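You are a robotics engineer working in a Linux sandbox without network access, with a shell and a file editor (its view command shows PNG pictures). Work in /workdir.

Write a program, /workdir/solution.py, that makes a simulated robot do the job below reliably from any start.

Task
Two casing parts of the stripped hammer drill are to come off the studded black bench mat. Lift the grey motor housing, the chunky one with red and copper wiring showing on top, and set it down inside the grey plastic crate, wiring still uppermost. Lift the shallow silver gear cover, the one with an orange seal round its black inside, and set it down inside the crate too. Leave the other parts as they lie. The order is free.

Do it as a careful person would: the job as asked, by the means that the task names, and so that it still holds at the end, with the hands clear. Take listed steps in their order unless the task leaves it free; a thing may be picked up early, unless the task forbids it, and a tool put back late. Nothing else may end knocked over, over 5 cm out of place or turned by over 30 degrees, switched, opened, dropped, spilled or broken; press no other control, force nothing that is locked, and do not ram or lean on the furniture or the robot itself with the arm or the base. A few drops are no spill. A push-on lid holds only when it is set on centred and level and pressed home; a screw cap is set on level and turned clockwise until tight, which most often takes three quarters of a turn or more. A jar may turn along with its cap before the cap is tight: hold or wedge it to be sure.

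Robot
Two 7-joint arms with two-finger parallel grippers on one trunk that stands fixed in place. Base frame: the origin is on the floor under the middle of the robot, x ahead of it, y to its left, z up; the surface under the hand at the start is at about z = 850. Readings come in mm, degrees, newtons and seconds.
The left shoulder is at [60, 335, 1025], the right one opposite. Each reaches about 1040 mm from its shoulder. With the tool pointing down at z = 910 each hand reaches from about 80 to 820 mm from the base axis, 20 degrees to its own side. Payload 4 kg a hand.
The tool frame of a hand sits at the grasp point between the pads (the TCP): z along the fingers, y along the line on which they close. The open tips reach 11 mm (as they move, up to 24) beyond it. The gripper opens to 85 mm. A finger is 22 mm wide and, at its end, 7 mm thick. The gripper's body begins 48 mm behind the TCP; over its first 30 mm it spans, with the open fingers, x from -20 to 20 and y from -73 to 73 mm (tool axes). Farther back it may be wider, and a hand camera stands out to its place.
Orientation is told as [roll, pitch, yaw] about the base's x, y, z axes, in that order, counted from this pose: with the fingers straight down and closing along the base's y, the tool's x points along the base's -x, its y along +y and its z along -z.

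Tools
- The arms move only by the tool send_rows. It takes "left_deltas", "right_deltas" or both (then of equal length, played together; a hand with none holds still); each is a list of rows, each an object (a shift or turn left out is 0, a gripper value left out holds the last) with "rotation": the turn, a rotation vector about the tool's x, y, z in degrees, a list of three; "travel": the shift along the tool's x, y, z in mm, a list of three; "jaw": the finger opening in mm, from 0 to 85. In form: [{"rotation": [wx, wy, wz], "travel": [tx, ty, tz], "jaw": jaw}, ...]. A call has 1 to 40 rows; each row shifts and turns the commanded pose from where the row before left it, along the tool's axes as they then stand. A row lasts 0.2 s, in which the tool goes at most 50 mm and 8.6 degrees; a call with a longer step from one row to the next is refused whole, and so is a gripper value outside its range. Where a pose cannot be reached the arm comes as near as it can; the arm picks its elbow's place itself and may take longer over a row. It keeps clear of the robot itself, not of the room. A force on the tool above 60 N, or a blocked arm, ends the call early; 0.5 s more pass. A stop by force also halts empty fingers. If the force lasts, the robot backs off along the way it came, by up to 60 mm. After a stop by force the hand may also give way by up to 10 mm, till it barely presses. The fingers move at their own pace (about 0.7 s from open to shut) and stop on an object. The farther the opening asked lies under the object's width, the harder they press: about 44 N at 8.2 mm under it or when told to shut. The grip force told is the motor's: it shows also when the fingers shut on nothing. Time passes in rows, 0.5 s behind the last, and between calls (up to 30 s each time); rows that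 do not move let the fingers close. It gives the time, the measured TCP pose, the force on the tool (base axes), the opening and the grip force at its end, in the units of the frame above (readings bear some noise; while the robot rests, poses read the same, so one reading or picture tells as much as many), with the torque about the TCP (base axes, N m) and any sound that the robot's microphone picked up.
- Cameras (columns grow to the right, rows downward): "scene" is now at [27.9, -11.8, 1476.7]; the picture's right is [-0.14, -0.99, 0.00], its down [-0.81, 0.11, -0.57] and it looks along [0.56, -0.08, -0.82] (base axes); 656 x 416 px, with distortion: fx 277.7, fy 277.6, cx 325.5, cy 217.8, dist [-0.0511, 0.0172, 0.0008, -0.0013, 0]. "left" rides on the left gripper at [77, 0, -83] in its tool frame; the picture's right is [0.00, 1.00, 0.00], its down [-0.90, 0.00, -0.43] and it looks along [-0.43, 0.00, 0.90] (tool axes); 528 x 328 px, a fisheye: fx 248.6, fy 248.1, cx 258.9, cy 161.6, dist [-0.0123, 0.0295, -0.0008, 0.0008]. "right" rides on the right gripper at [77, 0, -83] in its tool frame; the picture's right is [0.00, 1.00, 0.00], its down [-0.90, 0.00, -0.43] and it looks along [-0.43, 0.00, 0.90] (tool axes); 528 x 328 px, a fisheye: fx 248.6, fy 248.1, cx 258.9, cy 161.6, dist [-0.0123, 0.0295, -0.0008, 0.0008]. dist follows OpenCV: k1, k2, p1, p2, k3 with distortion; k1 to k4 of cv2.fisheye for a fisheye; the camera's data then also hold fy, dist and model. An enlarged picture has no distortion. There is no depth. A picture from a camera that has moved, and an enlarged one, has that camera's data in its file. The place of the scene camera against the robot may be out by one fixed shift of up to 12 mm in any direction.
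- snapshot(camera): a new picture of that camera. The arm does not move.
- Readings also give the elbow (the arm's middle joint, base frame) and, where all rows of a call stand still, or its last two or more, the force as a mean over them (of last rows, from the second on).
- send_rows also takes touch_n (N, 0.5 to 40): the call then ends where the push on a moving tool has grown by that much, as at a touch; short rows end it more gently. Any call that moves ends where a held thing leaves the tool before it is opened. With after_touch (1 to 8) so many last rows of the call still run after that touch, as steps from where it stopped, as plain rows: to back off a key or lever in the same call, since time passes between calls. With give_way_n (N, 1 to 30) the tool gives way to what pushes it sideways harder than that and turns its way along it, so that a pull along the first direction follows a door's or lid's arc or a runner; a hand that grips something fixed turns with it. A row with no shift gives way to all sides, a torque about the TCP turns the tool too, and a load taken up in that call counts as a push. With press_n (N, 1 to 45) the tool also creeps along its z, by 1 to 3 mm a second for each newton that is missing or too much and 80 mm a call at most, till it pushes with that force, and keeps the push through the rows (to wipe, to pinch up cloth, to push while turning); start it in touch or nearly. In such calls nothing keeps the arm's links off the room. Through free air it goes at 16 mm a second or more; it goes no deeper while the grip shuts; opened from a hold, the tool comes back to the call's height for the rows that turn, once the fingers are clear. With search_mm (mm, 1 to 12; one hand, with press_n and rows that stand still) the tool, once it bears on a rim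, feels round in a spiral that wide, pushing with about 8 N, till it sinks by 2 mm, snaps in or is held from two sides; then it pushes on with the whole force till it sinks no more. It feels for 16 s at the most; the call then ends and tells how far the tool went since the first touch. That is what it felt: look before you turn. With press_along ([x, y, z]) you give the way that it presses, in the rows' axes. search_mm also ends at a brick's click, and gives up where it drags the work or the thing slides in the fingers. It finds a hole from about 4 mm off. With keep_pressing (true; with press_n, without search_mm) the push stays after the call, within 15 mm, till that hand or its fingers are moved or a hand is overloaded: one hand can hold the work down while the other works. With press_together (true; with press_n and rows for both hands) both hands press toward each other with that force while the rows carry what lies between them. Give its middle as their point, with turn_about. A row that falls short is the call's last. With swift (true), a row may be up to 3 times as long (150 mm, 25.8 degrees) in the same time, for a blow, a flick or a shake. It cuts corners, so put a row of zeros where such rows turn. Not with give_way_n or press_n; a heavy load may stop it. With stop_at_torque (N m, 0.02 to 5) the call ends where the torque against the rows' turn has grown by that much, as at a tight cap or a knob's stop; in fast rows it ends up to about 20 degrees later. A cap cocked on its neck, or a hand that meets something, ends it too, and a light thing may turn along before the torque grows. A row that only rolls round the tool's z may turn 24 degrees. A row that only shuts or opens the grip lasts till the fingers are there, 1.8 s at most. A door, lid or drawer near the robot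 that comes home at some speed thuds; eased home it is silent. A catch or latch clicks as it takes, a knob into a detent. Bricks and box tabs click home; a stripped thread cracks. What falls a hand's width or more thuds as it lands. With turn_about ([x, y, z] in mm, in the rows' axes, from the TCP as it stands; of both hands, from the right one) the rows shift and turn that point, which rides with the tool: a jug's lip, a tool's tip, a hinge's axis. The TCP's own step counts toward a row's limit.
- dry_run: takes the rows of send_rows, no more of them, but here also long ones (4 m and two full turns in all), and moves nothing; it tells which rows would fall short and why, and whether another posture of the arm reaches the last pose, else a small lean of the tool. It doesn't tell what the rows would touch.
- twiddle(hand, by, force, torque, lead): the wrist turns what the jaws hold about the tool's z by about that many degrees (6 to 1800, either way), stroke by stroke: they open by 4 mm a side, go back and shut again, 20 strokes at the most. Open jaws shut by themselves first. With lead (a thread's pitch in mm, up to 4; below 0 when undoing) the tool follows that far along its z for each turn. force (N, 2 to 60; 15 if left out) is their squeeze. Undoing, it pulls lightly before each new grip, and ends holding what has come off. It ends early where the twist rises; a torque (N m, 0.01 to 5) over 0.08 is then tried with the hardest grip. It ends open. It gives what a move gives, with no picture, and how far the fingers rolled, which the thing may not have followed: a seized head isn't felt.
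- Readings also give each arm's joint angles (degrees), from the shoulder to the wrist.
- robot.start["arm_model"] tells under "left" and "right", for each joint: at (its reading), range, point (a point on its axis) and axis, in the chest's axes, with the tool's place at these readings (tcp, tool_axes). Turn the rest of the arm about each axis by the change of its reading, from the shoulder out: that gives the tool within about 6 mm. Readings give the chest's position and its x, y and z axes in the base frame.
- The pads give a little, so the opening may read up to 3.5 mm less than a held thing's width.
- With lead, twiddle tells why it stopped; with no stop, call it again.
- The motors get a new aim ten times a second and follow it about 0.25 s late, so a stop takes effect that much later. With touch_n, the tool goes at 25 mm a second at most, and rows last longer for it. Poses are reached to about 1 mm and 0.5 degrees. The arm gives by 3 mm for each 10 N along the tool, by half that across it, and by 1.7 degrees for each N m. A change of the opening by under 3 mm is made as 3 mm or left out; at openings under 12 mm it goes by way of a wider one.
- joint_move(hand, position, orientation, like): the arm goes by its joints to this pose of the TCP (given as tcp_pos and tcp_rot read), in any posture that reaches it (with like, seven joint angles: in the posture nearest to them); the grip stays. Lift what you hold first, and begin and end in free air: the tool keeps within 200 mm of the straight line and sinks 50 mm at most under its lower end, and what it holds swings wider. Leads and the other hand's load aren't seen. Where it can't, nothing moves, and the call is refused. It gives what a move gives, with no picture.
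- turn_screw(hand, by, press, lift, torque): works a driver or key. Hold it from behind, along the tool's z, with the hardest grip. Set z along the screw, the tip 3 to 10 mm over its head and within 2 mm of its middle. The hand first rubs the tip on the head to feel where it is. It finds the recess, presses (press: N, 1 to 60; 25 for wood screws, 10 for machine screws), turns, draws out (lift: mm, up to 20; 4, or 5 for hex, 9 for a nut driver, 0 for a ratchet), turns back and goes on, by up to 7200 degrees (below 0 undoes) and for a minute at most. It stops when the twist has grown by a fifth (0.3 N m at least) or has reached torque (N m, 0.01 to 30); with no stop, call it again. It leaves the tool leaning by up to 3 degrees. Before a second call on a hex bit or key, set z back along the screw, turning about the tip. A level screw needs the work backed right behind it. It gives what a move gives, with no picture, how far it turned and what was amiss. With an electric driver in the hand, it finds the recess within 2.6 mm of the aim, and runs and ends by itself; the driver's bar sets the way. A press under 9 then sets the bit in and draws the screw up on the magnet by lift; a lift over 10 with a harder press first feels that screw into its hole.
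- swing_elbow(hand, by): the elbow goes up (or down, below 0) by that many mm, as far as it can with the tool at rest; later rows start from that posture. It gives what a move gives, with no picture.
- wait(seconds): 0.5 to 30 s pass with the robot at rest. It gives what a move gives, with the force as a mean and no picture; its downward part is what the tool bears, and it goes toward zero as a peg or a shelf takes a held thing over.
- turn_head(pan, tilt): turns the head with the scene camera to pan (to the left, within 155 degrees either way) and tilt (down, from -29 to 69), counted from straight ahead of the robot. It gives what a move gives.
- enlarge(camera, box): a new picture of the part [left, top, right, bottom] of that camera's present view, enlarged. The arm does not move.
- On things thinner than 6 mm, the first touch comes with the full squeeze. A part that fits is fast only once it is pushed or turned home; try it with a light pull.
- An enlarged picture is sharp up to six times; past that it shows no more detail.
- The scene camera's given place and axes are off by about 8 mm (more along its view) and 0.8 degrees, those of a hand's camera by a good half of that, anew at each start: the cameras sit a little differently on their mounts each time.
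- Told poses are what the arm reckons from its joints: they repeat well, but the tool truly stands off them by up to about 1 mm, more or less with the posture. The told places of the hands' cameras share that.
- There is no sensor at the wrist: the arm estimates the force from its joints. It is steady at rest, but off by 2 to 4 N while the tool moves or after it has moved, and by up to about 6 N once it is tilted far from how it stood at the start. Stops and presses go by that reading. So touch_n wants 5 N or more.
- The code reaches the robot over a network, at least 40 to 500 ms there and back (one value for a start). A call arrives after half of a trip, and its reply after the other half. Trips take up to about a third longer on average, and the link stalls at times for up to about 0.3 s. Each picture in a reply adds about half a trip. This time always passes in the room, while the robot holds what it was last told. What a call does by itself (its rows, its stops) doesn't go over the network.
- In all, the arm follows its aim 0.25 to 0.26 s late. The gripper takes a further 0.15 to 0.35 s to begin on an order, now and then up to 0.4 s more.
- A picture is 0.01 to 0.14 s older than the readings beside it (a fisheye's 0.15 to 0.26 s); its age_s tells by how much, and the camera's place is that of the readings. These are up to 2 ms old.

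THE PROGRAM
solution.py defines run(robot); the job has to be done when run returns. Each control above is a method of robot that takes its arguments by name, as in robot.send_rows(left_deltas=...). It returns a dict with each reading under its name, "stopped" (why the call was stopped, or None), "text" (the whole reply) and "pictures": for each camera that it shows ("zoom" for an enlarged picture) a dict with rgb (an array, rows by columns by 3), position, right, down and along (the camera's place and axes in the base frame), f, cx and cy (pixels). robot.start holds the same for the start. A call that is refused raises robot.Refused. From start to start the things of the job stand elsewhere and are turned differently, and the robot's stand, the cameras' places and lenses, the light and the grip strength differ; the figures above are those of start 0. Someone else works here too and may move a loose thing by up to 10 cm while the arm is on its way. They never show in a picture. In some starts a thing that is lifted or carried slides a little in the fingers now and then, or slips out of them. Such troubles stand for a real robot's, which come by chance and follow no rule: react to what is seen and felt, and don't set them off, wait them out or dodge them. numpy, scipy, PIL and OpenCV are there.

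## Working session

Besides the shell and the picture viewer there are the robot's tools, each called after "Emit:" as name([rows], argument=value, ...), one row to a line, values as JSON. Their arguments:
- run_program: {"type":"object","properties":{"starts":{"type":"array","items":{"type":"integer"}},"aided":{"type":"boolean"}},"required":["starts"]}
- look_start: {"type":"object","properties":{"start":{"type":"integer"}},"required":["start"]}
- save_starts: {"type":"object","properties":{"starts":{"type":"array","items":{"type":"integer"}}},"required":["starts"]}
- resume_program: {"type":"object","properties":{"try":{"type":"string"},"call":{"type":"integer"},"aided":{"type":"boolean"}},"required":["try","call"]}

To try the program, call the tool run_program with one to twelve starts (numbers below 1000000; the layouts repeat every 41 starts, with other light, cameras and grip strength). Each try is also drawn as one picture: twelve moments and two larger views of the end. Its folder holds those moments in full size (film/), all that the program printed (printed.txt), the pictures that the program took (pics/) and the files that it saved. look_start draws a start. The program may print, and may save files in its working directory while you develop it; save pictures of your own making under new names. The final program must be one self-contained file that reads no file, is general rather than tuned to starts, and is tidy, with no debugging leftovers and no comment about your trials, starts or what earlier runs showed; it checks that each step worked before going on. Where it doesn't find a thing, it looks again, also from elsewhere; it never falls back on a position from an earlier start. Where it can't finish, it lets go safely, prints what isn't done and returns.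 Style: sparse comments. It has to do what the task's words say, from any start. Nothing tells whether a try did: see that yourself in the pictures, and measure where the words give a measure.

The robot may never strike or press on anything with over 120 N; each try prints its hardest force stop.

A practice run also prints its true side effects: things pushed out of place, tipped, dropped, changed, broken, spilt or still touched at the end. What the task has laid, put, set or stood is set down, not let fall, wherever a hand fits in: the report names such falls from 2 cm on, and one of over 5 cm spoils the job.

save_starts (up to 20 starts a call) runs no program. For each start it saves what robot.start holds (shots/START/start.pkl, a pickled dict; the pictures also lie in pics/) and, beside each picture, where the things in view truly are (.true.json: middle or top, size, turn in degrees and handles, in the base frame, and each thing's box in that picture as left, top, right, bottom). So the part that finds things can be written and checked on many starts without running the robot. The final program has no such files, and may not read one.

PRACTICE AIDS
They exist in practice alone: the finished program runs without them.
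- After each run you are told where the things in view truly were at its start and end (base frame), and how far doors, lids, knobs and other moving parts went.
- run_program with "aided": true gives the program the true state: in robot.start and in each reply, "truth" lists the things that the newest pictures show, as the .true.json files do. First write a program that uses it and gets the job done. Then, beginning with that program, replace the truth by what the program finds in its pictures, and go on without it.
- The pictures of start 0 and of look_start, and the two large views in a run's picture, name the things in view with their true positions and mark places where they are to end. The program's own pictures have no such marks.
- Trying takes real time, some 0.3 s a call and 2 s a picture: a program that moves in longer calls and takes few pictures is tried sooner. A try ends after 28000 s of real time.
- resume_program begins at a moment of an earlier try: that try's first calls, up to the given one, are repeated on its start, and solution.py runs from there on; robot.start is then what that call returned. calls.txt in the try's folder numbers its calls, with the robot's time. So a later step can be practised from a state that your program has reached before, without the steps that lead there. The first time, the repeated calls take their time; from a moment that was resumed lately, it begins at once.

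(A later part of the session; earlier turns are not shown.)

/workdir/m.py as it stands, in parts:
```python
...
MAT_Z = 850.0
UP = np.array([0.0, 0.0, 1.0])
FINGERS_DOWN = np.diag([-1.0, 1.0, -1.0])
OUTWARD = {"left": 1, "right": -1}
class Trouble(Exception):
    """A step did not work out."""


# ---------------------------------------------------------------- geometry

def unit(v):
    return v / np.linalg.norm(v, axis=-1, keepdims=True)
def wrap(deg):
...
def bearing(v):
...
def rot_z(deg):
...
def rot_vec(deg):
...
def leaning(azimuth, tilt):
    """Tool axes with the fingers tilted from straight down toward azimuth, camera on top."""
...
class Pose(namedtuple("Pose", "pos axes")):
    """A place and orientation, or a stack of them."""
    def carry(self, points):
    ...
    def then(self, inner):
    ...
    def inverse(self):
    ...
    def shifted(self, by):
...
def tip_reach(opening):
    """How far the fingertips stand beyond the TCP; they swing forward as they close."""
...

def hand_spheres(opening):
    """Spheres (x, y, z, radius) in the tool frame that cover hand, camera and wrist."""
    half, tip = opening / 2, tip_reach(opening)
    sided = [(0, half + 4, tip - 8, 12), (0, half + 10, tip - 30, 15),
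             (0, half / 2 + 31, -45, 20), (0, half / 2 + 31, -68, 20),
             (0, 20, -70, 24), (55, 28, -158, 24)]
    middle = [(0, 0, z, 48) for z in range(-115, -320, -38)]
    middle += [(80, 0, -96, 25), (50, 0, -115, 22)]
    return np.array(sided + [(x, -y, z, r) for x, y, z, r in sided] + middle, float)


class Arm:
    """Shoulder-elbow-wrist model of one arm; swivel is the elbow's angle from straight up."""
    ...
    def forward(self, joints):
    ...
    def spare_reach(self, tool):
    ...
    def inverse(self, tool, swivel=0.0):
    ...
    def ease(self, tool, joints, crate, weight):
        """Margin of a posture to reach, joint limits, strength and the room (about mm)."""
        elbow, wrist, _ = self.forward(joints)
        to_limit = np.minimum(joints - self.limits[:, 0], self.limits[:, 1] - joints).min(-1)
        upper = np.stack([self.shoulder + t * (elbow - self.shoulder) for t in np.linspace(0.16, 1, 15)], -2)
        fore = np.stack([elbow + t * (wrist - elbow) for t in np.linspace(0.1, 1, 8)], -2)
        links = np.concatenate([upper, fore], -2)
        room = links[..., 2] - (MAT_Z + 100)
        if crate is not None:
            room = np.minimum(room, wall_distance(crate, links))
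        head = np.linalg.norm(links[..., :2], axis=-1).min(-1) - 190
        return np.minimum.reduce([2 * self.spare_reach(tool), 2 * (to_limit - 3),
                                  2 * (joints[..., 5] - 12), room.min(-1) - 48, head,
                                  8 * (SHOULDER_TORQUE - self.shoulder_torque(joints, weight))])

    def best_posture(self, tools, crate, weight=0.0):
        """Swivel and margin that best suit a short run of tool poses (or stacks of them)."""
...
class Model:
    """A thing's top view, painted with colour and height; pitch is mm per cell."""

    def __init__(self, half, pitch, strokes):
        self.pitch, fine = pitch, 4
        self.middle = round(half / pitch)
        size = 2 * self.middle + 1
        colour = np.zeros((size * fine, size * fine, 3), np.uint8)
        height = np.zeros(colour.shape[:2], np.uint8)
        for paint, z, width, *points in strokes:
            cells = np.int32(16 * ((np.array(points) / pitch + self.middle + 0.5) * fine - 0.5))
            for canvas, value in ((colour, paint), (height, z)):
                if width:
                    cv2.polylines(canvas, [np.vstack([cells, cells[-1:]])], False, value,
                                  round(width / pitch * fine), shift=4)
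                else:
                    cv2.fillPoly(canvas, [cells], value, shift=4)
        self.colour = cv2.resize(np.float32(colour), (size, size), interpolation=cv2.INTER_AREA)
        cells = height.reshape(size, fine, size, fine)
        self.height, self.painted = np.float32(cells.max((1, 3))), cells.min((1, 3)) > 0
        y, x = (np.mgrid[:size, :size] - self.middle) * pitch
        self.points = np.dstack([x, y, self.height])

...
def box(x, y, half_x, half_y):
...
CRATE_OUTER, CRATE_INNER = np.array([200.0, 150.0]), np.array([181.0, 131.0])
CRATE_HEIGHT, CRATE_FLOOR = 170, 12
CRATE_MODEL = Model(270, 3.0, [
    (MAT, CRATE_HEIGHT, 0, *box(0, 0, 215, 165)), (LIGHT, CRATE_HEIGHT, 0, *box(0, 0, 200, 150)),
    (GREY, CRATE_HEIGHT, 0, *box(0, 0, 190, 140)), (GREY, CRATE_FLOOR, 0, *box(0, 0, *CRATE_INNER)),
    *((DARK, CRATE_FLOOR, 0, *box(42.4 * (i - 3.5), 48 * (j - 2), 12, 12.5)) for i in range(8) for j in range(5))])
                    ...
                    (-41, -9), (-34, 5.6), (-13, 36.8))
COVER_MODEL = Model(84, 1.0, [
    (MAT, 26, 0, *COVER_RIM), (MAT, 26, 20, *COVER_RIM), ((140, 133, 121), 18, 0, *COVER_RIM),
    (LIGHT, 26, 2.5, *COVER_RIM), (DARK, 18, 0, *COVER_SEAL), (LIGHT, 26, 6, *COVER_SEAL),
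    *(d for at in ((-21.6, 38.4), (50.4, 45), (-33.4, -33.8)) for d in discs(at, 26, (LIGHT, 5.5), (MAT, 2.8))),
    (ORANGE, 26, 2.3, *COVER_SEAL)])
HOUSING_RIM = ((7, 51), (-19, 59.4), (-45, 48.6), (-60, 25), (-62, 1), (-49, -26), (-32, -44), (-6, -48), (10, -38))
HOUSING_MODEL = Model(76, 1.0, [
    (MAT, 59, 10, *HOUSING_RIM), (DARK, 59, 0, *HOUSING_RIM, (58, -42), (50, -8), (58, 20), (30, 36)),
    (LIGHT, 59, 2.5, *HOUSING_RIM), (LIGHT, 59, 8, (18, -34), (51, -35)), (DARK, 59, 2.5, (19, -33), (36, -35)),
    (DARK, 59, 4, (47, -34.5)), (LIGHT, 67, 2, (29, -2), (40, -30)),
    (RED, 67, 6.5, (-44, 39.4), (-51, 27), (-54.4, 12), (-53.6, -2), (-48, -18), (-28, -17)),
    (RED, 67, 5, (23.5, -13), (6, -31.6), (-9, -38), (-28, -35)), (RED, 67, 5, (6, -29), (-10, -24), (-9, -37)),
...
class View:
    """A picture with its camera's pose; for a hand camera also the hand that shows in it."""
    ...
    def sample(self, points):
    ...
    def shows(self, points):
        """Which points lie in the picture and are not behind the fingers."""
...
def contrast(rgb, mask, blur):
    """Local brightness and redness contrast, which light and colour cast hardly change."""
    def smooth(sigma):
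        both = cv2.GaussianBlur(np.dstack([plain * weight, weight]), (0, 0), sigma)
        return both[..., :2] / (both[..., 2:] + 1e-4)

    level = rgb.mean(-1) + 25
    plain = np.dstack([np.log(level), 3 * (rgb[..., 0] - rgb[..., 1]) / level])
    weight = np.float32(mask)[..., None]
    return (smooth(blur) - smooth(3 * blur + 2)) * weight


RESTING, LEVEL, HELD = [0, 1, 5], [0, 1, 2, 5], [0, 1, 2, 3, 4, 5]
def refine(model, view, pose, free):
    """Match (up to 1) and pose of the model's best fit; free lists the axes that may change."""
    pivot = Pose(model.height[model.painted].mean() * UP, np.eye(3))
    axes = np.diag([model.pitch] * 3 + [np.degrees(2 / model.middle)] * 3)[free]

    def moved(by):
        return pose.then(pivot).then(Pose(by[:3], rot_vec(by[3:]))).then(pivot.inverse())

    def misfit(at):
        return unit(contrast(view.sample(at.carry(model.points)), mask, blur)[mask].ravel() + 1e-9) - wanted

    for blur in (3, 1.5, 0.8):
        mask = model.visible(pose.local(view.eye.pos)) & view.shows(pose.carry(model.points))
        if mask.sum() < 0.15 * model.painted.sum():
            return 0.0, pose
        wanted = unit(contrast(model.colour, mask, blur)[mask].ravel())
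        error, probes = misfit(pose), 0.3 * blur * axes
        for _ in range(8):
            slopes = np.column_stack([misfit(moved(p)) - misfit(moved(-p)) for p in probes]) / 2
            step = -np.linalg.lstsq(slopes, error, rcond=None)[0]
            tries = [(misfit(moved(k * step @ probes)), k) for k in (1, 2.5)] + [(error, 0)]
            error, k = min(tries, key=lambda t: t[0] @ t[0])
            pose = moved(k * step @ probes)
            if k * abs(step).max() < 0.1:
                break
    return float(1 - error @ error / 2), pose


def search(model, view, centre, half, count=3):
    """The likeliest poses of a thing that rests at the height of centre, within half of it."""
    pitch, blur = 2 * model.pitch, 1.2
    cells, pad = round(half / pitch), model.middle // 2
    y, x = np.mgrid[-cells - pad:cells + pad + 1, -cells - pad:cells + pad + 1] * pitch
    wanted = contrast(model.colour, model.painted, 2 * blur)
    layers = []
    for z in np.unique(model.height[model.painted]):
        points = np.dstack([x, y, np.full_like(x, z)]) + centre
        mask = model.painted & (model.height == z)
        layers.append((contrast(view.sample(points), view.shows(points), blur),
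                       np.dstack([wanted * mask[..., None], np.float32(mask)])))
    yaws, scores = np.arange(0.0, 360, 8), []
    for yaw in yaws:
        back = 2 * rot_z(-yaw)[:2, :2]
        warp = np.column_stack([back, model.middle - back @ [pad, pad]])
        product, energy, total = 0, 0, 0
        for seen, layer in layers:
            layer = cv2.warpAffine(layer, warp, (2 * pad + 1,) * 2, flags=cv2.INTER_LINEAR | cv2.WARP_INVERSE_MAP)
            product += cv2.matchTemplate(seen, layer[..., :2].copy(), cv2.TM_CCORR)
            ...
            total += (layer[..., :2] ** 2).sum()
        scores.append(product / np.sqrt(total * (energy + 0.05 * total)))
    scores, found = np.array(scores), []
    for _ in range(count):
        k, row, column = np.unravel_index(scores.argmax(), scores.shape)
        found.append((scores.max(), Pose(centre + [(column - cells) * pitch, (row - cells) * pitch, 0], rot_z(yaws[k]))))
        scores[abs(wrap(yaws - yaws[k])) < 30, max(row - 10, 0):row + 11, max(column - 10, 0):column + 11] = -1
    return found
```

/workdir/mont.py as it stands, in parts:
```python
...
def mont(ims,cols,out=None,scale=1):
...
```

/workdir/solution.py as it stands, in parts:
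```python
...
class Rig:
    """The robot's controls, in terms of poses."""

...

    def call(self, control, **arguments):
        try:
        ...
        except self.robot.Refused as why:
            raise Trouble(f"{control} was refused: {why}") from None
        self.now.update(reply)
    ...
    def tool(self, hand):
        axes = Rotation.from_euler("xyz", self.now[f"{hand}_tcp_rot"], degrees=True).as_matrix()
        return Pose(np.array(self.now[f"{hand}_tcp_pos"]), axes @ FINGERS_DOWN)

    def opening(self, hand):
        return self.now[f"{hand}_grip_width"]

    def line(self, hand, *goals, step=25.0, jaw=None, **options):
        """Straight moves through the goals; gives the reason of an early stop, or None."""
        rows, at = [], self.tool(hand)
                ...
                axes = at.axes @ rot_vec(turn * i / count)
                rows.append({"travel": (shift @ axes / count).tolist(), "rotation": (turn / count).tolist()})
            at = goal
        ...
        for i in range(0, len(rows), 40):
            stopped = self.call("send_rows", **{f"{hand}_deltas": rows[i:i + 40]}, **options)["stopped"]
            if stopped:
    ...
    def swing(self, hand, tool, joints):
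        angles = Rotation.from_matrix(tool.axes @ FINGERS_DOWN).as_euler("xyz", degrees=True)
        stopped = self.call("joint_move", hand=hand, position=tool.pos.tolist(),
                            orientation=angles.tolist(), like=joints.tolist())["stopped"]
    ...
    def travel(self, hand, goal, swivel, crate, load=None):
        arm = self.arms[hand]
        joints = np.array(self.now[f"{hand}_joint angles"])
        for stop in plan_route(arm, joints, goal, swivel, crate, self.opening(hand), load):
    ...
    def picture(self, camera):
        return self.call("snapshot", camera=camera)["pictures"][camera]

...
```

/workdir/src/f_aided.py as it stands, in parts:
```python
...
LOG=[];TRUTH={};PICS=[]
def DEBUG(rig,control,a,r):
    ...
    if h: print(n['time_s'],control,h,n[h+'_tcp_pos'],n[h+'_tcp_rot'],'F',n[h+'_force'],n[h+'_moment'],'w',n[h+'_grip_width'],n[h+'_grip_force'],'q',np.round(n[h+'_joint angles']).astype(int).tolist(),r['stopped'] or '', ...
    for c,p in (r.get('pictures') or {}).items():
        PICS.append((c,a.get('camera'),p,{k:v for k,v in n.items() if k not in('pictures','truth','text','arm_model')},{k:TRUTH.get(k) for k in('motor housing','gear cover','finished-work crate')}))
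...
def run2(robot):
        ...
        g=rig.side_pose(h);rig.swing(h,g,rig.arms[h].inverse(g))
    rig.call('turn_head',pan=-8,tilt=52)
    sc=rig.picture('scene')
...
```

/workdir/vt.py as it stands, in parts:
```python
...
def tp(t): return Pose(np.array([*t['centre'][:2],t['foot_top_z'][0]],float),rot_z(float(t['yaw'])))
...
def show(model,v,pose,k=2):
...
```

```bash
cd /workdir/src; mkdir -p old; cp d_plan.py e_rig.py f_dbg.py c_see.py old/; mv f_aided.py f_exp*.py c_parts_tmp.py old/
python3 - <<'E'
s=open('c_see.py').read()
s=s.replace('''    def __init__(self, half, pitch, strokes):
        self.pitch, fine = pitch, 4
''','''    def __init__(self, half, pitch, least_match, strokes):
        self.pitch, self.least_match, fine = pitch, least_match, 4
''')
s=s.replace("Model(270, 3.0, [","Model(270, 3.0, 0.5, [").replace("Model(84, 1.0, [","Model(84, 1.0, 0.5, [").replace("Model(76, 1.0, [","Model(76, 1.0, 0.38, [")
s=s.replace("return (smooth(blur) - smooth(3 * blur + 2)) * weight","return np.tanh(4 * (smooth(blur) - smooth(3 * blur + 2))) * weight")
s=s.replace('''    for blur in (3, 1.5, 0.8):
''','''    pixel = np.linalg.norm(view.eye.pos - pose.pos) / view.picture["f"] / model.pitch
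    for blur in np.hypot((3, 1.5, 0.7), 0.5 * pixel):
''')
s=s.replace("def search(model, view, centre, half, count=3):","def search(model, view, centre, half):")
a=s.index("    scores, found = np.array(scores), []")
s=s[:a]+'''    scores, found = np.array(scores), []
    for _ in range(6):
        k, row, column = np.unravel_index(scores.argmax(), scores.shape)
        found.append(Pose(centre + [(column - cells) * pitch, (row - cells) * pitch, 0], rot_z(yaws[k])))
        scores[abs(wrap(yaws - yaws[k])) < 30, max(row - 4, 0):row + 5, max(column - 4, 0):column + 5] = -1
    return found


def recognise(model, view, centre, half, expected=None):
    """The pose of a thing that stands upright near centre, or None."""
    def best(guesses):
        fits = [refine(model, view, guess, LEVEL) for guess in guesses]
        return max(((match * (abs(pose.pos[2] - centre[2]) < 35), pose) for match, pose in fits),
                   key=lambda fit: fit[0])

    match, pose = (0, None) if expected is None else best([expected])
    if match < model.least_match + 0.1:
        match, pose = best(search(model, view, centre, half) + [pose] * (match > 0))
    return pose if match >= model.least_match else None


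def bare_patches(view):
    """Places on the mat, with the distance from each to the nearest thing that lies there."""
    y, x = np.mgrid[-500:500:4.0, 100:800:4.0]
    points = np.dstack([x, y, np.full_like(x, MAT_Z)])
    rgb, seen = view.sample(points), view.shows(points)
    level = cv2.GaussianBlur(rgb.mean(-1), (0, 0), 2)
    bare = seen & (abs(contrast(rgb, seen, 1.5)).max(-1) < 0.3) & (level < 1.7 * np.percentile(level[seen], 40))
    room = 4 * cv2.distanceTransform(np.uint8(np.pad(bare, 1)), cv2.DIST_L2, 5)[1:-1, 1:-1]
    return points[::5, ::5].reshape(-1, 3), room[::5, ::5].ravel()
'''
open('c_see.py','w').write(s)
E
cat > d_plan.py <<'E'


# ---------------------------------------------------------------- the parts and their grips

Grip = namedtuple("Grip", "middle along skew lead width opening floor cost")
Part = namedtuple("Part", "name model hull grips weight")


def cover_grips(tilt):
    """On the seal's slanting wall. Jaws set askew only turn the cover, to bring that wall in line."""
    lead = 0.29 * tilt - 13
    for back in (0, 180):
        yield Grip((-29.5, 14.2), 56 + back, 0, lead, 5.5, 22, 17, 0)
        for skew in (-35, -20, 20, 35):
            yield Grip((-30.5, 12.7), 56 + back, skew, lead, 5.5, 27, 17, 10 + 0.2 * abs(skew))
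        yield Grip((60, 0), 85 + back, 35, lead, 15, 46, 17, 45)
        yield Grip((22, 45), -2 + back, -35, lead, 18, 48, 17, 45)


def housing_grips(tilt):
    """Across the bearing boss and the tube beside it, passing the screw post behind the left finger."""
    yield Grip((-4.8, 8.6), 84 - 0.35 * max(tilt - 30, 0), 0, min(0.23 * tilt - 7, 0.5), 52.5, 60, 71, 0)


def prism(height, *outline):
    return np.array([(x, y, z) for x, y in outline for z in (0, height)], float)


COVER = Part("gear cover", COVER_MODEL, prism(
    28, (-72, -25), (-56, -43), (-35, -53), (0, -57), (33, -56), (61, -36), (70, 30), (49, 55), (7, 54),
    (-41, 49), (-61, 36)), cover_grips, 2.5)
HOUSING = Part("motor housing", HOUSING_MODEL, prism(
    70, (-73, 11), (-58, -42), (-50, -51), (30, -72), (52, -58), (72, -15), (71, 42), (55, 64), (35, 73),
    (-20, 60), (-46, 50), (-66, 26)), housing_grips, 10.5)


def grip_pose(grip, tilt, opening, height):
    """Tool pose in the part's frame, with the fingers' lowest corners at this height."""
    azimuth = grip.along + grip.skew
    axes = leaning(azimuth, tilt)
    corner = np.array([*grip.middle, height]) + grip.lead * rot_z(azimuth)[:, 0]
    return Pose(corner - axes @ finger_corner(opening), axes)


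# ---------------------------------------------------------------- planning

CLUTTER_Z = MAT_Z + 100
COMPASS = rot_z(np.arange(0.0, 360, 15))[..., 0]
Pick = namedtuple("Pick", "arm grip tilt swivel score")
Spot = namedtuple("Spot", "tool above swivel margin")


def wall_distance(crate, points):
    local = crate.local(points)
    inside = (CRATE_INNER - abs(local[..., :2])).min(-1)
    outside = np.linalg.norm(np.maximum(abs(local[..., :2]) - CRATE_OUTER, 0), axis=-1)
    return np.hypot(np.maximum(np.maximum(inside, outside), 0), np.maximum(local[..., 2] - CRATE_HEIGHT, 0))


def hand_clearance(tool, opening, crate):
    spheres = hand_spheres(opening)
    return (wall_distance(crate, tool.carry(spheres[:, :3])) - spheres[:, 3]).min(-1)


def backed_off(tool, distance):
    return tool.shifted(-distance * tool.axes[..., 2])


def raised(tool, load, height):
    """The tool moved up or down till the lowest point of its load is at this height."""
    return tool.shifted((height - tool.carry(load)[..., 2].min(-1))[..., None] * UP)


def within_reach(arm, tool, spare=6):
    """The tool pose, drawn toward the shoulder as far as the arm's length demands."""
    inward = unit((arm.shoulder - tool.pos + arm.hand * tool.axes[:, 2]) * [1, 1, 0])
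    steps = np.arange(0.0, 300, 2)[:, None] * inward
    return tool.shifted(steps[np.argmax(arm.spare_reach(tool.shifted(steps)) >= spare)])


def plan_picks(arm, part, pose, crate):
    """Ways in which this arm can take the part, best first."""
    grips, tilts = zip(*[(grip, tilt) for tilt in np.arange(10.0, 56, 2) for grip in part.grips(tilt)])
    local = [grip_pose(g, t, g.width, g.floor) for g, t in zip(grips, tilts)]
    tool = pose.then(Pose(*map(np.array, zip(*local))))
    run = [tool, tool.shifted(30 * UP), backed_off(tool.shifted(30 * UP), 70)]
    swivel, margin = arm.best_posture(run, crate, part.weight)
    margin = np.minimum.reduce([margin] + [hand_clearance(t, 60, crate) for t in run])
    picks = [Pick(arm, g, t, s, min(m, 24) - 0.8 * max(t - 22, 0) - 0.2 * t - 0.1 * abs(s) - g.cost)
             for g, t, s, m in zip(grips, tilts, swivel, margin) if m > 2]
    return sorted(picks, key=lambda pick: -pick.score)


def gaps(first, second):
    """Gaps between two sets of convex outlines (or stacks of them)."""
    return ((second @ COMPASS.T).min(-2) - (first @ COMPASS.T).max(-2)).max(-1)


def crate_places(crate):
    x, y, yaw = (a.ravel() for a in np.meshgrid(np.arange(-120.0, 121, 10), np.arange(-70.0, 71, 10),
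                                                np.arange(0.0, 360, 10)))
    return crate.then(Pose(np.stack([x, y, np.full_like(x, CRATE_FLOOR)], -1), rot_z(yaw)))


def crate_room(crate, outlines, taken):
    """Room round these outlines in the crate, beside what is taken or else leaving room for the other part."""
    local = crate.local(outlines)
    room = (CRATE_INNER - abs(local[..., :2]).max(-2)).min(-1)
    if taken is not None:
        return np.minimum(room, gaps(local, taken))
    radius, margin = 80, 28
    corners = box(0, 0, *(CRATE_INNER - radius - margin))
    left_free = np.max([gaps(local, radius * COMPASS + [x, y, 0]) for x, y in corners], 0)
    return np.minimum(room, left_free)


def plan_spot(arm, hold, rests, room, height, crate, liking=0.0):
    """The best of these resting poses for the held part, reached from this height; room has their margins."""
    tool = rests.then(hold.level.inverse())
    askew = abs(wrap(bearing(tool.axes[..., 2]) - bearing(tool.pos - arm.shoulder)))
    keep = np.flatnonzero((room > 2) & (askew < 125) & (arm.spare_reach(tool) > 3))
    liking = (liking - 0.05 * askew)[keep]
    tool = tool.pick(keep)
    margin = np.minimum(room[keep], hand_clearance(tool, hold.grip.opening, crate))
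    keep = np.argsort(-margin - liking)[:2500]
    if not len(keep):
        return Spot(None, None, 0, -99)
    tool, above = tool.pick(keep), raised(tool.pick(keep), hold.load, height)
    swivel, ease = arm.best_posture([tool, above], crate, hold.part.weight)
    margin = np.minimum(margin[keep], ease)
    best = np.argmax(np.minimum(margin, 35) + liking[keep] - 0.05 * abs(swivel))
    return Spot(tool.pick(best), above.pick(best), swivel[best], margin[best])


def plan_route(arm, joints, goal, swivel, crate, opening, hold):
    """Joint postures that lead to the goal over the bench's clutter and past the crate."""
    start = arm.forward(joints)[2]
    ends = [t.pos - arm.shoulder for t in (start, goal)]
    turn = [bearing(e) for e in ends]
    radius = [np.hypot(*e[:2]) for e in ends]
    askew = [wrap(bearing(t.axes[:, 0] + t.axes[:, 2]) - a) for t, a in zip((start, goal), turn)]
    tilt = [180 - t.tilt for t in (start, goal)]
    weight, load = (0, finger_corner(opening)[None]) if hold is None else (hold.part.weight, hold.load)
    options = []
    for legs, rise in ((1, 0), (2, 0), (2, 40), (3, 0), (3, 40), (3, 80), (4, 0), (4, 60), (4, 110), (5, 170)):
        stops = [joints]
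        for t in np.arange(1, legs) / legs:
            a, r, s, k, z = (v[0] + t * (v[1] - v[0]) for v in (turn, radius, askew, tilt, [e[2] for e in ends]))
            tool = within_reach(arm, Pose(arm.shoulder + rot_z(a) @ [r, 0, z + rise], leaning(a + s, k)), 15)
            stops.append(arm.inverse(tool, arm.best_posture([tool], crate, weight)[0]))
        stops.append(arm.inverse(goal, swivel))
        path = np.concatenate([np.linspace(a, b, 12) for a, b in zip(stops, stops[1:])])
        tools = arm.forward(path)[2]
        carried = tools.carry(load)
        room = np.minimum.reduce([
            carried[..., 2].min(-1) - CLUTTER_Z + 15, wall_distance(crate, carried).min(-1),
            hand_clearance(tools, opening, crate), arm.ease(tools, path, crate, weight) + 10,
            50 - 4 * abs(180 - tools.tilt - np.linspace(*tilt, len(path))) * (hold is not None)])
        options.append((room.min() - min(20, room[0] - 3, room[-1] - 3), stops[1:]))
        if options[-1][0] >= 0:
            break
    shortfall, stops = max(options, key=lambda option: option[0])
    if shortfall < -14:
        raise Trouble("there is no clear way for the arm")
    return stops
E
python3 - <<'E'
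s=open('b_arm.py').read()
s=s.replace('''def hand_spheres(opening):''','''def finger_corner(opening):
    """Midway between the fingertips' corners that come lowest when the tool leans."""
    return np.array([-11, 0, tip_reach(opening)])


def hand_spheres(opening):''')
s=s.replace('''        room = links[..., 2] - (MAT_Z + 100)
        if crate is not None:
            room = np.minimum(room, wall_distance(crate, links))
''','''        room = np.minimum(links[..., 2] - CLUTTER_Z, wall_distance(crate, links))
''')
open('b_arm.py','w').write(s)
E
cat > e_rig.py <<'E'


# ---------------------------------------------------------------- moving

class Rig:
    """The robot's controls, in terms of poses."""

    def __init__(self, robot):
        self.robot = robot
        self.now = dict(robot.start)
        self.arms = {hand: Arm(robot.start, hand) for hand in OUTWARD}
        self.camera_offsets = {}

    def call(self, control, **arguments):
        try:
            reply = getattr(self.robot, control)(**arguments)
        except self.robot.Refused as why:
            raise Trouble(f"{control} was refused: {why}") from None
        self.now.update(reply)
        return reply

    def tool(self, hand):
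        axes = Rotation.from_euler("xyz", self.now[f"{hand}_tcp_rot"], degrees=True).as_matrix()
        return Pose(np.array(self.now[f"{hand}_tcp_pos"]), axes @ FINGERS_DOWN)

    def joints(self, hand):
        return np.array(self.now[f"{hand}_joint angles"])

    def opening(self, hand):
        return self.now[f"{hand}_grip_width"]

    def view(self, camera):
        picture = self.call("snapshot", camera=camera)["pictures"][camera]
        if camera == "scene":
            return View(picture)
        return View(picture, self.camera_offsets.get(camera, (0, 0, 0)), self.tool(camera), self.opening(camera))

    def try_line(self, hand, *goals, step=20.0, **options):
        """Straight moves through the goals; gives the reason of an early stop, or None."""
        rows, at = [], self.tool(hand)
        for goal in goals:
            shift = goal.pos - at.pos
            turn = Rotation.from_matrix(at.axes.T @ goal.axes).as_rotvec(degrees=True)
            count = int(max(np.linalg.norm(shift) / step, np.linalg.norm(turn) / 6)) + 1
            for i in range(count):
                axes = at.axes @ rot_vec(turn * i / count)
                rows.append({"travel": (shift @ axes / count).tolist(), "rotation": (turn / count).tolist()})
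            at = goal
        for i in range(0, len(rows), 40):
            stopped = self.call("send_rows", **{f"{hand}_deltas": rows[i:i + 40]}, **options)["stopped"]
            if stopped:
                return stopped
        return None

    def line(self, hand, *goals, step=20.0):
        stopped = self.try_line(hand, *goals, step=step)
        if stopped:
            raise Trouble(stopped)

    def jaws(self, hand, opening):
        self.call("send_rows", **{f"{hand}_deltas": [{"jaw": float(opening)}]})

    def swing(self, hand, joints):
        tool = self.arms[hand].forward(joints)[2]
        angles = Rotation.from_matrix(tool.axes @ FINGERS_DOWN).as_euler("xyz", degrees=True)
        stopped = self.call("joint_move", hand=hand, position=tool.pos.tolist(),
                            orientation=angles.tolist(), like=joints.tolist())["stopped"]
        if stopped:
            raise Trouble(stopped)

    def stance(self, hand, outward, radius, height, tilt):
        """A tool pose given round the shoulder."""
        azimuth = float(outward * OUTWARD[hand])
        return Pose(self.arms[hand].shoulder + rot_z(azimuth) @ [radius, 0, height], leaning(azimuth, tilt))


# ---------------------------------------------------------------- the job

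PARKED, READY = (62, 480, 190, 15.0), (-15, 450, 200, 15.0)
LOOKOUTS = [(-15, 620, 95, 50.0), (-35, 600, 95, 45.0), (-45, 430, 170, 20.0), (0, 560, 120, 45.0)]
SLIDE_LIMIT = 7.0


class Hold:
    """A part in the hand: as it was gripped (level), and as it hangs now."""

    def __init__(self, part, grip, level):
        self.part, self.grip, self.level, self.hanging = part, grip, level, level

    @property
    def load(self):
        return np.vstack([pose.carry(self.part.hull) for pose in (self.level, self.hanging)])


class Job:
    def __init__(self, robot):
        self.rig = Rig(robot)
        self.hand = self.hold = self.crate = self.crate_from_head = self.patches = None
        self.last_seen, self.in_crate = {}, {}
        self.dice = np.random.default_rng(0)

    # ---- getting about

    def use(self, hand):
        """Park the arm in use and bring this one, if any, round to the front."""
        rig = self.rig
        if hand == self.hand:
            return
        if self.hand:
            self.travel(rig.stance(self.hand, *READY))
            rig.swing(self.hand, rig.arms[self.hand].inverse(rig.stance(self.hand, *PARKED)))
        self.hand = hand
        if hand:
            rig.swing(hand, rig.arms[hand].inverse(rig.stance(hand, *READY)))

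    def travel(self, goal, swivel=None):
        rig, arm = self.rig, self.rig.arms[self.hand]
        if swivel is None:
            swivel = arm.best_posture([goal], self.crate)[0]
        for joints in plan_route(arm, rig.joints(self.hand), goal, swivel, self.crate,
                                 rig.opening(self.hand), self.hold):
            rig.swing(self.hand, joints)

    def withdraw(self):
        """Raise the empty hand clear of the part, the clutter and the crate's walls."""
        rig, arm = self.rig, self.rig.arms[self.hand]
        tool = rig.tool(self.hand)
        inside = (abs(self.crate.local(tool.pos)[:2]) < CRATE_OUTER).all()
        height = MAT_Z + CRATE_HEIGHT + 50 if inside else max(CLUTTER_Z + 25, min(tool.pos[2] + 30, CLUTTER_Z + 70))
        if tool.pos[2] < height:
            clear = within_reach(arm, tool.shifted(28 * UP), 2)
            rig.line(self.hand, clear, within_reach(arm, tool.shifted(max(height - tool.pos[2], 40) * UP), 20))

    # ---- looking

    def survey(self):
        rig = self.rig
        for hand, arm in rig.arms.items():
            rig.line(hand, rig.tool(hand).shifted(max(1200 - rig.tool(hand).pos[2], 1) * UP), step=40)
            rig.swing(hand, arm.inverse(rig.stance(hand, *PARKED)))
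        for pan, tilt in ((-8, 52), (-30, 56), (20, 56), (-15, 62)):
            rig.call("turn_head", pan=pan, tilt=tilt)
            view = rig.view("scene")
            self.crate_from_head = recognise(CRATE_MODEL, view, np.array([500, 0, MAT_Z]), 560)
            if self.crate_from_head is None:
                continue
            self.patches = bare_patches(view)
            self.crate = on_mat(self.crate_from_head)
            seen = recognise(CRATE_MODEL, self.view_crate(), self.crate.pos, 130)
            if seen is not None:
                self.crate = on_mat(seen)
                return
            self.use(None)
        raise Trouble("the crate was not found")

    def view_crate(self):
        self.use("left" if self.crate.pos[1] > 0 else "right")
        azimuth = bearing(self.crate.pos - self.rig.arms[self.hand].shoulder)
        self.travel(Pose(self.crate.pos + rot_z(azimuth) @ [20, 0, 370], leaning(azimuth, 20.0)))
        return self.rig.view(self.hand)

    def crate_has_moved(self):
        """Look at the crate again, and follow it if it has been moved."""
        view, before = self.rig.view("scene"), self.crate_from_head
        kept, now = refine(CRATE_MODEL, view, before, RESTING)
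        if kept < 0.6:
            match, pose = max((refine(CRATE_MODEL, view, guess, RESTING)
                               for guess in search(CRATE_MODEL, view, before.pos, 130)), key=lambda fit: fit[0])
            if match > kept + 0.1:
                kept, now = match, pose
        now = Pose(now.pos, rot_z(before.yaw + wrap(2 * (now.yaw - before.yaw)) / 2))
        if kept < 0.4 or apart(before, now, 200) < 10:
            return False
        self.crate, self.crate_from_head = on_mat(now.then(before.inverse()).then(self.crate)), now
        return True

    def see(self, part, expected):
        """The part's resting pose near the expected one, by the hand's camera as it stands, or None."""
        pose = recognise(part.model, self.rig.view(self.hand), expected.pos, 140, expected)
        if pose is not None:
            self.last_seen[part.name] = self.resting(pose)
        return pose

    def lies_in_crate(self, pose):
        return (abs(self.crate.local(pose.pos)[:2]) < CRATE_INNER).all()

    def resting(self, pose):
        return on_mat(pose).shifted(CRATE_FLOOR * self.lies_in_crate(pose) * UP)

    def find(self, part, side):
        """Where the part stands: look where it was last seen, then all over the bench and in the crate."""
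        if part.name in self.last_seen and self.see(part, self.last_seen[part.name]) is not None:
            return self.last_seen[part.name]
        hands = sorted(OUTWARD, key=lambda hand: hand != side)
        for hand, lookout in [(hand, lookout) for hand in hands for lookout in LOOKOUTS] + [(None, None)]:
            if hand:
                self.use(hand)
                self.travel(self.rig.stance(hand, *lookout))
            view = self.rig.view(hand) if hand else self.view_crate()
            ahead = view.eye.pos + view.eye.axes[:, 2] * (MAT_Z - view.eye.pos[2]) / view.eye.axes[2, 2]
            pose = recognise(part.model, view, ahead, 330)
            if pose is not None:
                self.last_seen[part.name] = self.resting(pose)
                return self.last_seen[part.name]
        raise Lost(f"the {part.name} is nowhere to be seen upright")

    def calibrate(self, part):
        """Find the hand camera's true place from three looks at the part with the wrist rolled."""
        rig, hover = self.rig, self.rig.tool(self.hand)
        rows, sums = [], []
        for roll in (-45.0, 45.0, 0.0):
            rig.line(self.hand, Pose(hover.pos, hover.axes @ rot_z(roll)))
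            view, expected = rig.view(self.hand), self.last_seen[part.name]
            pose = recognise(part.model, view, expected.pos, 140, expected)
            if pose is not None:
                self.last_seen[part.name] = self.resting(pose)
                rows.append(np.hstack([-view.eye.axes, np.eye(3)[:, :2]]))
                sums.append(pose.pos - MAT_Z * UP)
        if len(rows) == 3:
            rows, sums = np.vstack(rows), np.concatenate(sums)
            solved = np.linalg.lstsq(rows, sums, rcond=None)[0]
            if abs(rows @ solved - sums).max() < 2:
                rig.camera_offsets[self.hand] = solved[:3]

    # ---- taking a part

    def spot_in_crate(self, arm, hold):
        rests = crate_places(self.crate)
        outlines = rests.then(hold.level.inverse()).carry(hold.load)
        others = [pose.carry(hull) for name, (pose, hull) in self.in_crate.items() if name != hold.part.name]
        room = crate_room(self.crate, outlines, others[0] if others else None)
        return plan_spot(arm, hold, rests, room, MAT_Z + CRATE_HEIGHT + 35, self.crate)

    def spot_on_mat(self, arm, hold):
        """A bare place near the crate where either hand can take the part from above."""
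        places, room = self.patches
        room = np.minimum(room, wall_distance(self.crate, places) - 25) - 100
        usable = (room > 2) & (places[:, 0] > 290) & (abs(places[:, 1]) < 300) & ~np.array(
            [self.lies_in_crate(Pose(place, None)) for place in places])
        yaws = np.arange(0.0, 360, 10)
        rests = Pose(np.repeat(places[usable], len(yaws), 0), rot_z(np.tile(yaws, usable.sum())))
        liking = -0.03 * np.linalg.norm(rests.pos - self.crate.pos, axis=1)
        return plan_spot(arm, hold, rests, np.repeat(room[usable], len(yaws)), CLUTTER_Z + 10, self.crate, liking)

    def choose_pick(self, part, pose, hands, doubt):
        """The pick that is easiest to make and then to bring into the crate; doubt lets chance vary it."""
        rated = []
        for hand in hands:
            picks = plan_picks(self.rig.arms[hand], part, pose, self.crate)
            picks.sort(key=lambda pick: doubt * self.dice.random() - pick.score)
            for pick in picks[:1]:
                grip = pick.grip._replace(skew=0)
                hold = Hold(part, grip, grip_pose(grip, pick.tilt, grip.width, grip.floor).inverse())
                room = self.spot_in_crate(pick.arm, hold).margin if len(hands) > 1 else 0
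                rated.append((pick.score + np.clip(room, 0, 25) + 5 * (hand == self.hand)
                              + doubt * self.dice.random(), pick))
        if not rated:
            raise Trouble(f"the {part.name} is out of reach")
        return max(rated, key=lambda r: r[0])[1]

    def approach(self, part, doubt):
        """Bring the open fingers right over the grip, following the part if it is moved meanwhile."""
        rig, hands = self.rig, list(OUTWARD)
        for _ in range(5):
            pose = self.last_seen[part.name]
            pick = self.choose_pick(part, pose, hands, doubt)
            grip, hand = pick.grip, pick.arm.name
            over = grip_pose(grip, pick.tilt, grip.opening, grip.floor + 28)
            self.use(hand)
            self.travel(backed_off(pose.then(over), 85), pick.swivel)
            rig.jaws(hand, grip.opening)
            if hand not in rig.camera_offsets:
                self.calibrate(part)
            for close in (False, True, True):
                if self.see(part, self.last_seen[part.name]) is None:
                    break
                before, pose = pose, self.last_seen[part.name]
                if hand not in rig.camera_offsets or apart(before, pose, 70) > (8 if close else 25):
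                    break
                if close and apart(pose.then(over), rig.tool(hand), 30) < 2.5:
                    return pick, pose
                rig.line(hand, pose.then(over), step=12)
            self.withdraw()
            self.find(part, hand)
        raise Trouble(f"the hand could not be brought over the {part.name}")

    def grasp(self, part, pick, pose):
        """Feel down to the depth of the grip and shut the fingers there."""
        rig, hand, grip = self.rig, self.hand, pick.grip

        def at(opening, height):
            return pose.then(grip_pose(grip, pick.tilt, opening, height))

        rig.line(hand, at(grip.opening, grip.floor + 22))
        for _ in range(2):
            rig.try_line(hand, at(grip.opening, grip.floor - 14), step=2, touch_n=6)
            depth = pose.inverse().then(rig.tool(hand)).carry(finger_corner(grip.opening)[None])[0, 2]
            if depth < grip.floor + 3.5:
                break
        if abs(depth - grip.floor) > 4.5:
            raise Trouble(f"the fingers did not seat on the {part.name}")
        rig.line(hand, at(grip.width, depth + (1.5 if grip.skew else -3)))
        rig.jaws(hand, 0)

    def check_hold(self):
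        """See how the part hangs now; gives how far it has sunk in the fingers."""
        rig, hold = self.rig, self.hold
        view = rig.view(self.hand)
        match, pose = refine(hold.part.model, view, view.tool.then(hold.hanging), HELD)
        hanging = view.tool.inverse().then(pose)
        if match > hold.part.model.least_match and apart(hanging, hold.level, 0) < 45:
            hold.hanging = hanging
        if not self.holds():
            raise Trouble(f"the {hold.part.name} slipped out of the fingers")
        return (view.tool.then(hold.level).pos - view.tool.then(hold.hanging).pos)[2]

    def holds(self):
        return self.hold is not None and self.rig.opening(self.hand) > 0.6 * self.hold.grip.width

    def take(self, part, doubt):
        """Grip the part, after turning it on the spot if need be, and lift it a little; gives the pick."""
        rig = self.rig
        for _ in range(4):
            pick, pose = self.approach(part, doubt)
            grip = pick.grip
            self.grasp(part, pick, pose)
            if not grip.skew:
                break
            pivot = Pose(np.array([*grip.middle, 0]), np.eye(3))
            turn = pivot.then(Pose(np.zeros(3), rot_z(float(grip.skew)))).then(pivot.inverse())
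            self.last_seen[part.name] = pose.then(turn)
            rig.jaws(self.hand, grip.width + 12)
            self.withdraw()
            self.find(part, self.hand)
        else:
            raise Trouble(f"the {part.name} would not turn")
        if abs(rig.opening(self.hand) - grip.width) > 3 or self.see(part, pose) is None:
            raise Trouble(f"the fingers did not shut well on the {part.name}")
        tool = rig.tool(self.hand)
        self.hold = Hold(part, grip, tool.inverse().then(self.last_seen[part.name]))
        rig.line(self.hand, within_reach(pick.arm, tool.shifted(45 * UP), 2), step=8)
        rig.call("wait", seconds=0.5)
        return pick

    # ---- putting it down

    def set_down(self, tool):
        """Lower the part till the surface bears it, and let go."""
        rig, hand, hold = self.rig, self.hand, self.hold
        for _ in range(2):
            rig.try_line(hand, tool.shifted(40 * UP), tool.shifted(-20 * UP), step=4, touch_n=hold.part.weight + 5)
            if not self.holds() or rig.tool(hand).pos[2] < tool.pos[2] + 20:
                break
            rig.line(hand, rig.tool(hand).shifted(10 * UP))
        else:
            rig.line(hand, raised(rig.tool(hand), hold.load, MAT_Z + CRATE_HEIGHT + 35))
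            raise Trouble(f"something is in the way of the {hold.part.name}")
        self.last_seen[hold.part.name] = self.resting(rig.tool(hand).then(hold.level))
        rig.jaws(hand, hold.grip.opening)
        self.hold = None
        self.withdraw()

    def deliver(self, pick):
        """Carry the held part into the crate, or to a bare place for a better grip."""
        rig, hand, hold, arm = self.rig, self.hand, self.hold, pick.arm
        home = self.last_seen[hold.part.name].then(hold.level.inverse())
        sag = self.check_hold()
        beside_crate = wall_distance(self.crate, home.pos) < 200
        height = MAT_Z + CRATE_HEIGHT + 20 if beside_crate else CLUTTER_Z + 10
        rig.line(hand, within_reach(arm, raised(rig.tool(hand), hold.load, height), 15))
        if self.check_hold() - sag > SLIDE_LIMIT:
            return self.set_down(home)
        spot = self.spot_in_crate(arm, hold)
        stretched = hold.part.weight > 5 and pick.tilt > 24
        if stretched or spot.margin < 14:
            halfway = self.spot_on_mat(arm, hold)
            if halfway.margin > 4 and np.linalg.norm(halfway.tool.pos - home.pos) > 150:
                self.travel(halfway.above, halfway.swivel)
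                self.check_hold()
                return self.set_down(halfway.tool)
        for _ in range(3):
            if spot.margin < 4:
                raise Trouble(f"there is no room for the {hold.part.name} in the crate")
            self.travel(spot.above, spot.swivel)
            self.check_hold()
            if not self.crate_has_moved():
                break
            spot = self.spot_in_crate(arm, hold)
        return self.set_down(spot.tool)

    def let_go(self):
        """After trouble: put back what is still held, and get the hand clear."""
        rig, hand, hold = self.rig, self.hand, self.hold
        if self.holds():
            home = self.last_seen[hold.part.name].then(hold.level.inverse())
            try:
                if np.linalg.norm((rig.tool(hand).pos - home.pos)[:2]) > 80:
                    self.travel(within_reach(rig.arms[hand], raised(home, hold.load, CLUTTER_Z + 10), 15))
                return self.set_down(home)
            except Trouble:
                rig.try_line(hand, raised(rig.tool(hand), hold.load, MAT_Z - 30), step=4,
                             touch_n=hold.part.weight + 5)
        self.hold = None
        if hand:
            rig.jaws(hand, min(max(rig.opening(hand) + 10, 22), 85))
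            self.withdraw()

    def move_to_crate(self, part, side):
        failures = 0
        for _ in range(12):
            try:
                pose = self.find(part, side)
                if self.lies_in_crate(pose):
                    self.in_crate[part.name] = self.crate.inverse().then(pose), part.hull
                    return
                self.deliver(self.take(part, 4 * max(failures - 1, 0)))
            except Trouble as why:
                print(f"{part.name}: {why}")
                failures += 1
                self.let_go()

    def check_crate(self, parts):
        """The parts that are not seen standing in the crate."""
        view = self.view_crate()
        floor = self.crate.pos + CRATE_FLOOR * UP
        poses = [recognise(part.model, view, floor, 200, self.last_seen.get(part.name)) for part in parts]
        return [part for part, pose in zip(parts, poses) if pose is None or not self.lies_in_crate(pose)]


def run(robot):
    job = Job(robot)
    undone = [COVER, HOUSING]
    try:
        job.survey()
        for _ in range(2):
            for part in undone:
                try:
                    job.move_to_crate(part, "right" if part is COVER else "left")
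                except Lost as why:
                    print(why)
            undone = job.check_crate([COVER, HOUSING])
            if not undone:
                break
        job.use(None)
    except Trouble as why:
        print(why)
    for part in undone:
        print(f"Not done: the {part.name} was not seen standing in the crate.")
    if not undone:
        print("The gear cover and the motor housing stand in the crate.")
E
python3 - <<'E'
s=open('a_head.py').read()
s=s.replace('''    """A step did not work out."""
''','''    """A step did not work out."""


class Lost(Exception):
    """A part cannot be found."""
''')
s=s.rstrip('\n')+'''


def on_mat(pose):
    return Pose(np.array([*pose.pos[:2], MAT_Z]), rot_z(pose.yaw))


def apart(first, second, radius):
    """About how far points at this radius differ between two poses."""
    turn = Rotation.from_matrix(first.axes.T @ second.axes).magnitude()
    return np.linalg.norm(first.pos - second.pos) + radius * turn

'''
open('a_head.py','w').write(s)
E
cat > f_dbg.py <<'E'


import pickle as _pk
TRUTH={};PICS=[];LOG=open('log.txt','w');_N=('motor housing','gear cover','finished-work crate')
def _r(v,k=1): return np.round(np.asarray(v,float),k).tolist()
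def _log(*a): print(*a,file=LOG,flush=True)
def _tp(n):
    t=TRUTH.get(n)
    return t and Pose(np.array([*t['centre'][:2],t['foot_top_z'][0]],float),rot_z(float(t['yaw'])))
_call=Rig.call
def _c(rig,control,**a):
    try: r=_call(rig,control,**a)
    except Trouble as e: _log('REFUSED',control,a.get('position'),a.get('like'),e);raise
    for t in r.get('truth') or []: TRUTH[t['name']]=t
    h=a.get('hand') or ('left' if 'left_deltas' in a else 'right' if 'right_deltas' in a else None);n=rig.now
    snd=[l for l in r['text'].split('\n') if 'sound' in l or 'heard' in l]
    if h: _log(n['time_s'],control,h,n[h+'_tcp_pos'],n[h+'_tcp_rot'],'F',n[h+'_force'],'w',n[h+'_grip_width'],n[h+'_grip_force'],'q',np.round(n[h+'_joint angles']).astype(int).tolist(),(r['stopped'] or '')[:90],snd or '')
    for c,p in (r.get('pictures') or {}).items():
        if control=='snapshot':
            _log(n['time_s'],'pic',len(PICS),c,[(k[:5],TRUTH[k]['centre'],TRUTH[k]['yaw'],TRUTH[k]['tilt']) for k in _N if k in TRUTH])
            PICS.append((c,c,p,{k:v for k,v in n.items() if k not in('pictures','truth','text','arm_model')},{k:TRUTH.get(k) for k in _N},dict(rig.camera_offsets)))
    return r
Rig.call=_c
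_refine=refine;_FITS=[]
def refine(model,view,pose,free):
    m,p=_refine(model,view,pose,free);_FITS.append(round(m,2))
    if len(free)==6: _log('   held',round(m,2),_r(p.pos),'tilt',_r(p.tilt))
    if len(free)==3: _log('   rest',round(m,2),_r(p.pos),_r(p.yaw))
    return m,p
_rec=recognise
def recognise(model,view,centre,half,expected=None):
    _FITS.clear();p=_rec(model,view,centre,half,expected)
    n={id(COVER_MODEL):_N[1],id(HOUSING_MODEL):_N[0],id(CRATE_MODEL):_N[2]}[id(model)];t=_tp(n)
    _log('   saw',n[:5],_FITS,p and (_r(p.pos),_r(p.yaw)),p and t and ('err',_r(p.pos-t.pos),_r(wrap(p.yaw-t.yaw))))
    return p
def _wrap(name,show):
    f=getattr(Job,name)
    def g(self,*a):
        r=f(self,*a);_log('  ',name,show(self,r));return r
    setattr(Job,name,g)
_wrap('choose_pick',lambda j,p:(p.arm.name,p.grip.along,'skew',p.grip.skew,'tilt',float(p.tilt),'sw',float(p.swivel),_r(p.score)))
for _n in('spot_in_crate','spot_on_mat'): _wrap(_n,lambda j,s:(s.tool and _r(s.tool.pos,0),s.tool and _r(bearing(s.tool.axes[:,2]),0),float(s.swivel),_r(s.margin)))
_wrap('check_hold',lambda j,r:_r(r));_wrap('crate_has_moved',lambda j,r:r);_wrap('calibrate',lambda j,r:{k:_r(v) for k,v in j.rig.camera_offsets.items()})
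_run=run
def run(robot):
    for t in robot.start.get('truth') or []: TRUTH[t['name']]=t
    try: _run(robot)
    finally: _pk.dump(PICS,open('pics.pkl','wb'))
E
cat > ../mk.sh <<'E'
cd /workdir/src; cat a_head.py c_see.py b_arm.py d_plan.py e_rig.py > ../m.py
if [ "$1" = final ]; then cp ../m.py ../solution.py; else cat ../m.py f_dbg.py > ../solution.py; fi
E
cd ..; sh mk.sh; cat > t7.py <<'E'
from vt import *
ims=[]
for s in (24,45,47,8,2,13):
    P=pickle.load(open(f'runs/024_start{s}/pics.pkl','rb'));T={k:tp(v) for k,v in P[0][4].items()}
    v=view(P[0]);t=time.time();C=T['finished-work crate']
    F=[refine(CRATE_MODEL,v,p,LEVEL) for p in search(CRATE_MODEL,v,np.array([500,0,850.]),560)]
    print(s,[(round(m,2),(p.pos-C.pos).round().astype(int).tolist()) for m,p in F],round(time.time()-t,1))
    pl,room=bare_patches(v);k=np.argmax(room*(pl[:,0]>290));print('  best patch',pl[k],room[k],(room>110).sum())
    y, x = np.mgrid[-500:500:4.0, 100:800:4.0];pts=np.dstack([x,y,x*0+850]);rgb=v.sample(pts);seen=v.shows(pts)
    c=abs(contrast(rgb,seen,1.5)).max(-1);a=np.uint8(rgb)[...,::-1].copy();b=a.copy();b[c>.3]=(0,0,255)
    R=cv2.resize(room.reshape(50,35),(175,250));b[R>110]=(0,200,0)
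    ims+=[np.hstack([a[::-1,::-1].transpose(1,0,2),b[::-1,::-1].transpose(1,0,2)])]
mont.mont(ims,2,'v/a.png',1.8)
E
python3 t7.py
```

```text
24 [(0.69, [2, -11, 0]), (0.11, [48, -89, 12]), (0.52, [41, 3, 3]), (0.68, [2, -11, 0]), (0.17, [18, -106, 8]), (0.11, [46, -88, 14])] 6.4
  best patch [420. 320. 850.] 119.08839 9
45 [(0.81, [4, 2, -20]), (0.67, [49, 3, -23]), (0.51, [84, 14, -13]), (0.82, [4, 2, -20]), (0.65, [-4, 52, -14]), (0.58, [-38, -2, -20])] 5.1
  best patch [360. 240. 850.] 117.51318 6
47 [(0.85, [-7, -10, 3]), (0.85, [-7, -10, 3]), (0.67, [-7, -54, 2]), (0.53, [-9, -93, 4]), (0.67, [-7, -54, 2]), (0.55, [40, -12, 1])] 5.3
  best patch [360. 220. 850.] 130.3628 8
8 [(0.86, [5, 1, -5]), (0.86, [5, 1, -5]), (0.62, [50, 5, -1]), (0.69, [10, -45, -10]), (0.59, [12, -87, -10]), (0.62, [50, 6, -1])] 4.5
  best patch [400. 300. 850.] 124.0 10
2 [(0.78, [16, -2, 15]), (0.78, [16, -2, 15]), (0.55, [14, -49, 15]), (0.63, [58, -1, 18]), (0.55, [14, -49, 15]), (0.62, [58, -1, 18])] 4.9
  best patch [360. 280. 850.] 83.999985 0
13 [(0.8, [1, -12, 10]), (0.29, [100, -16, 10]), (0.52, [47, -11, 13]), (0.57, [0, -100, 7]), (0.79, [1, -12, 9]), (0.6, [2, -57, 7])] 4.8
  best patch [420. 340. 850.] 131.08838 17
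```

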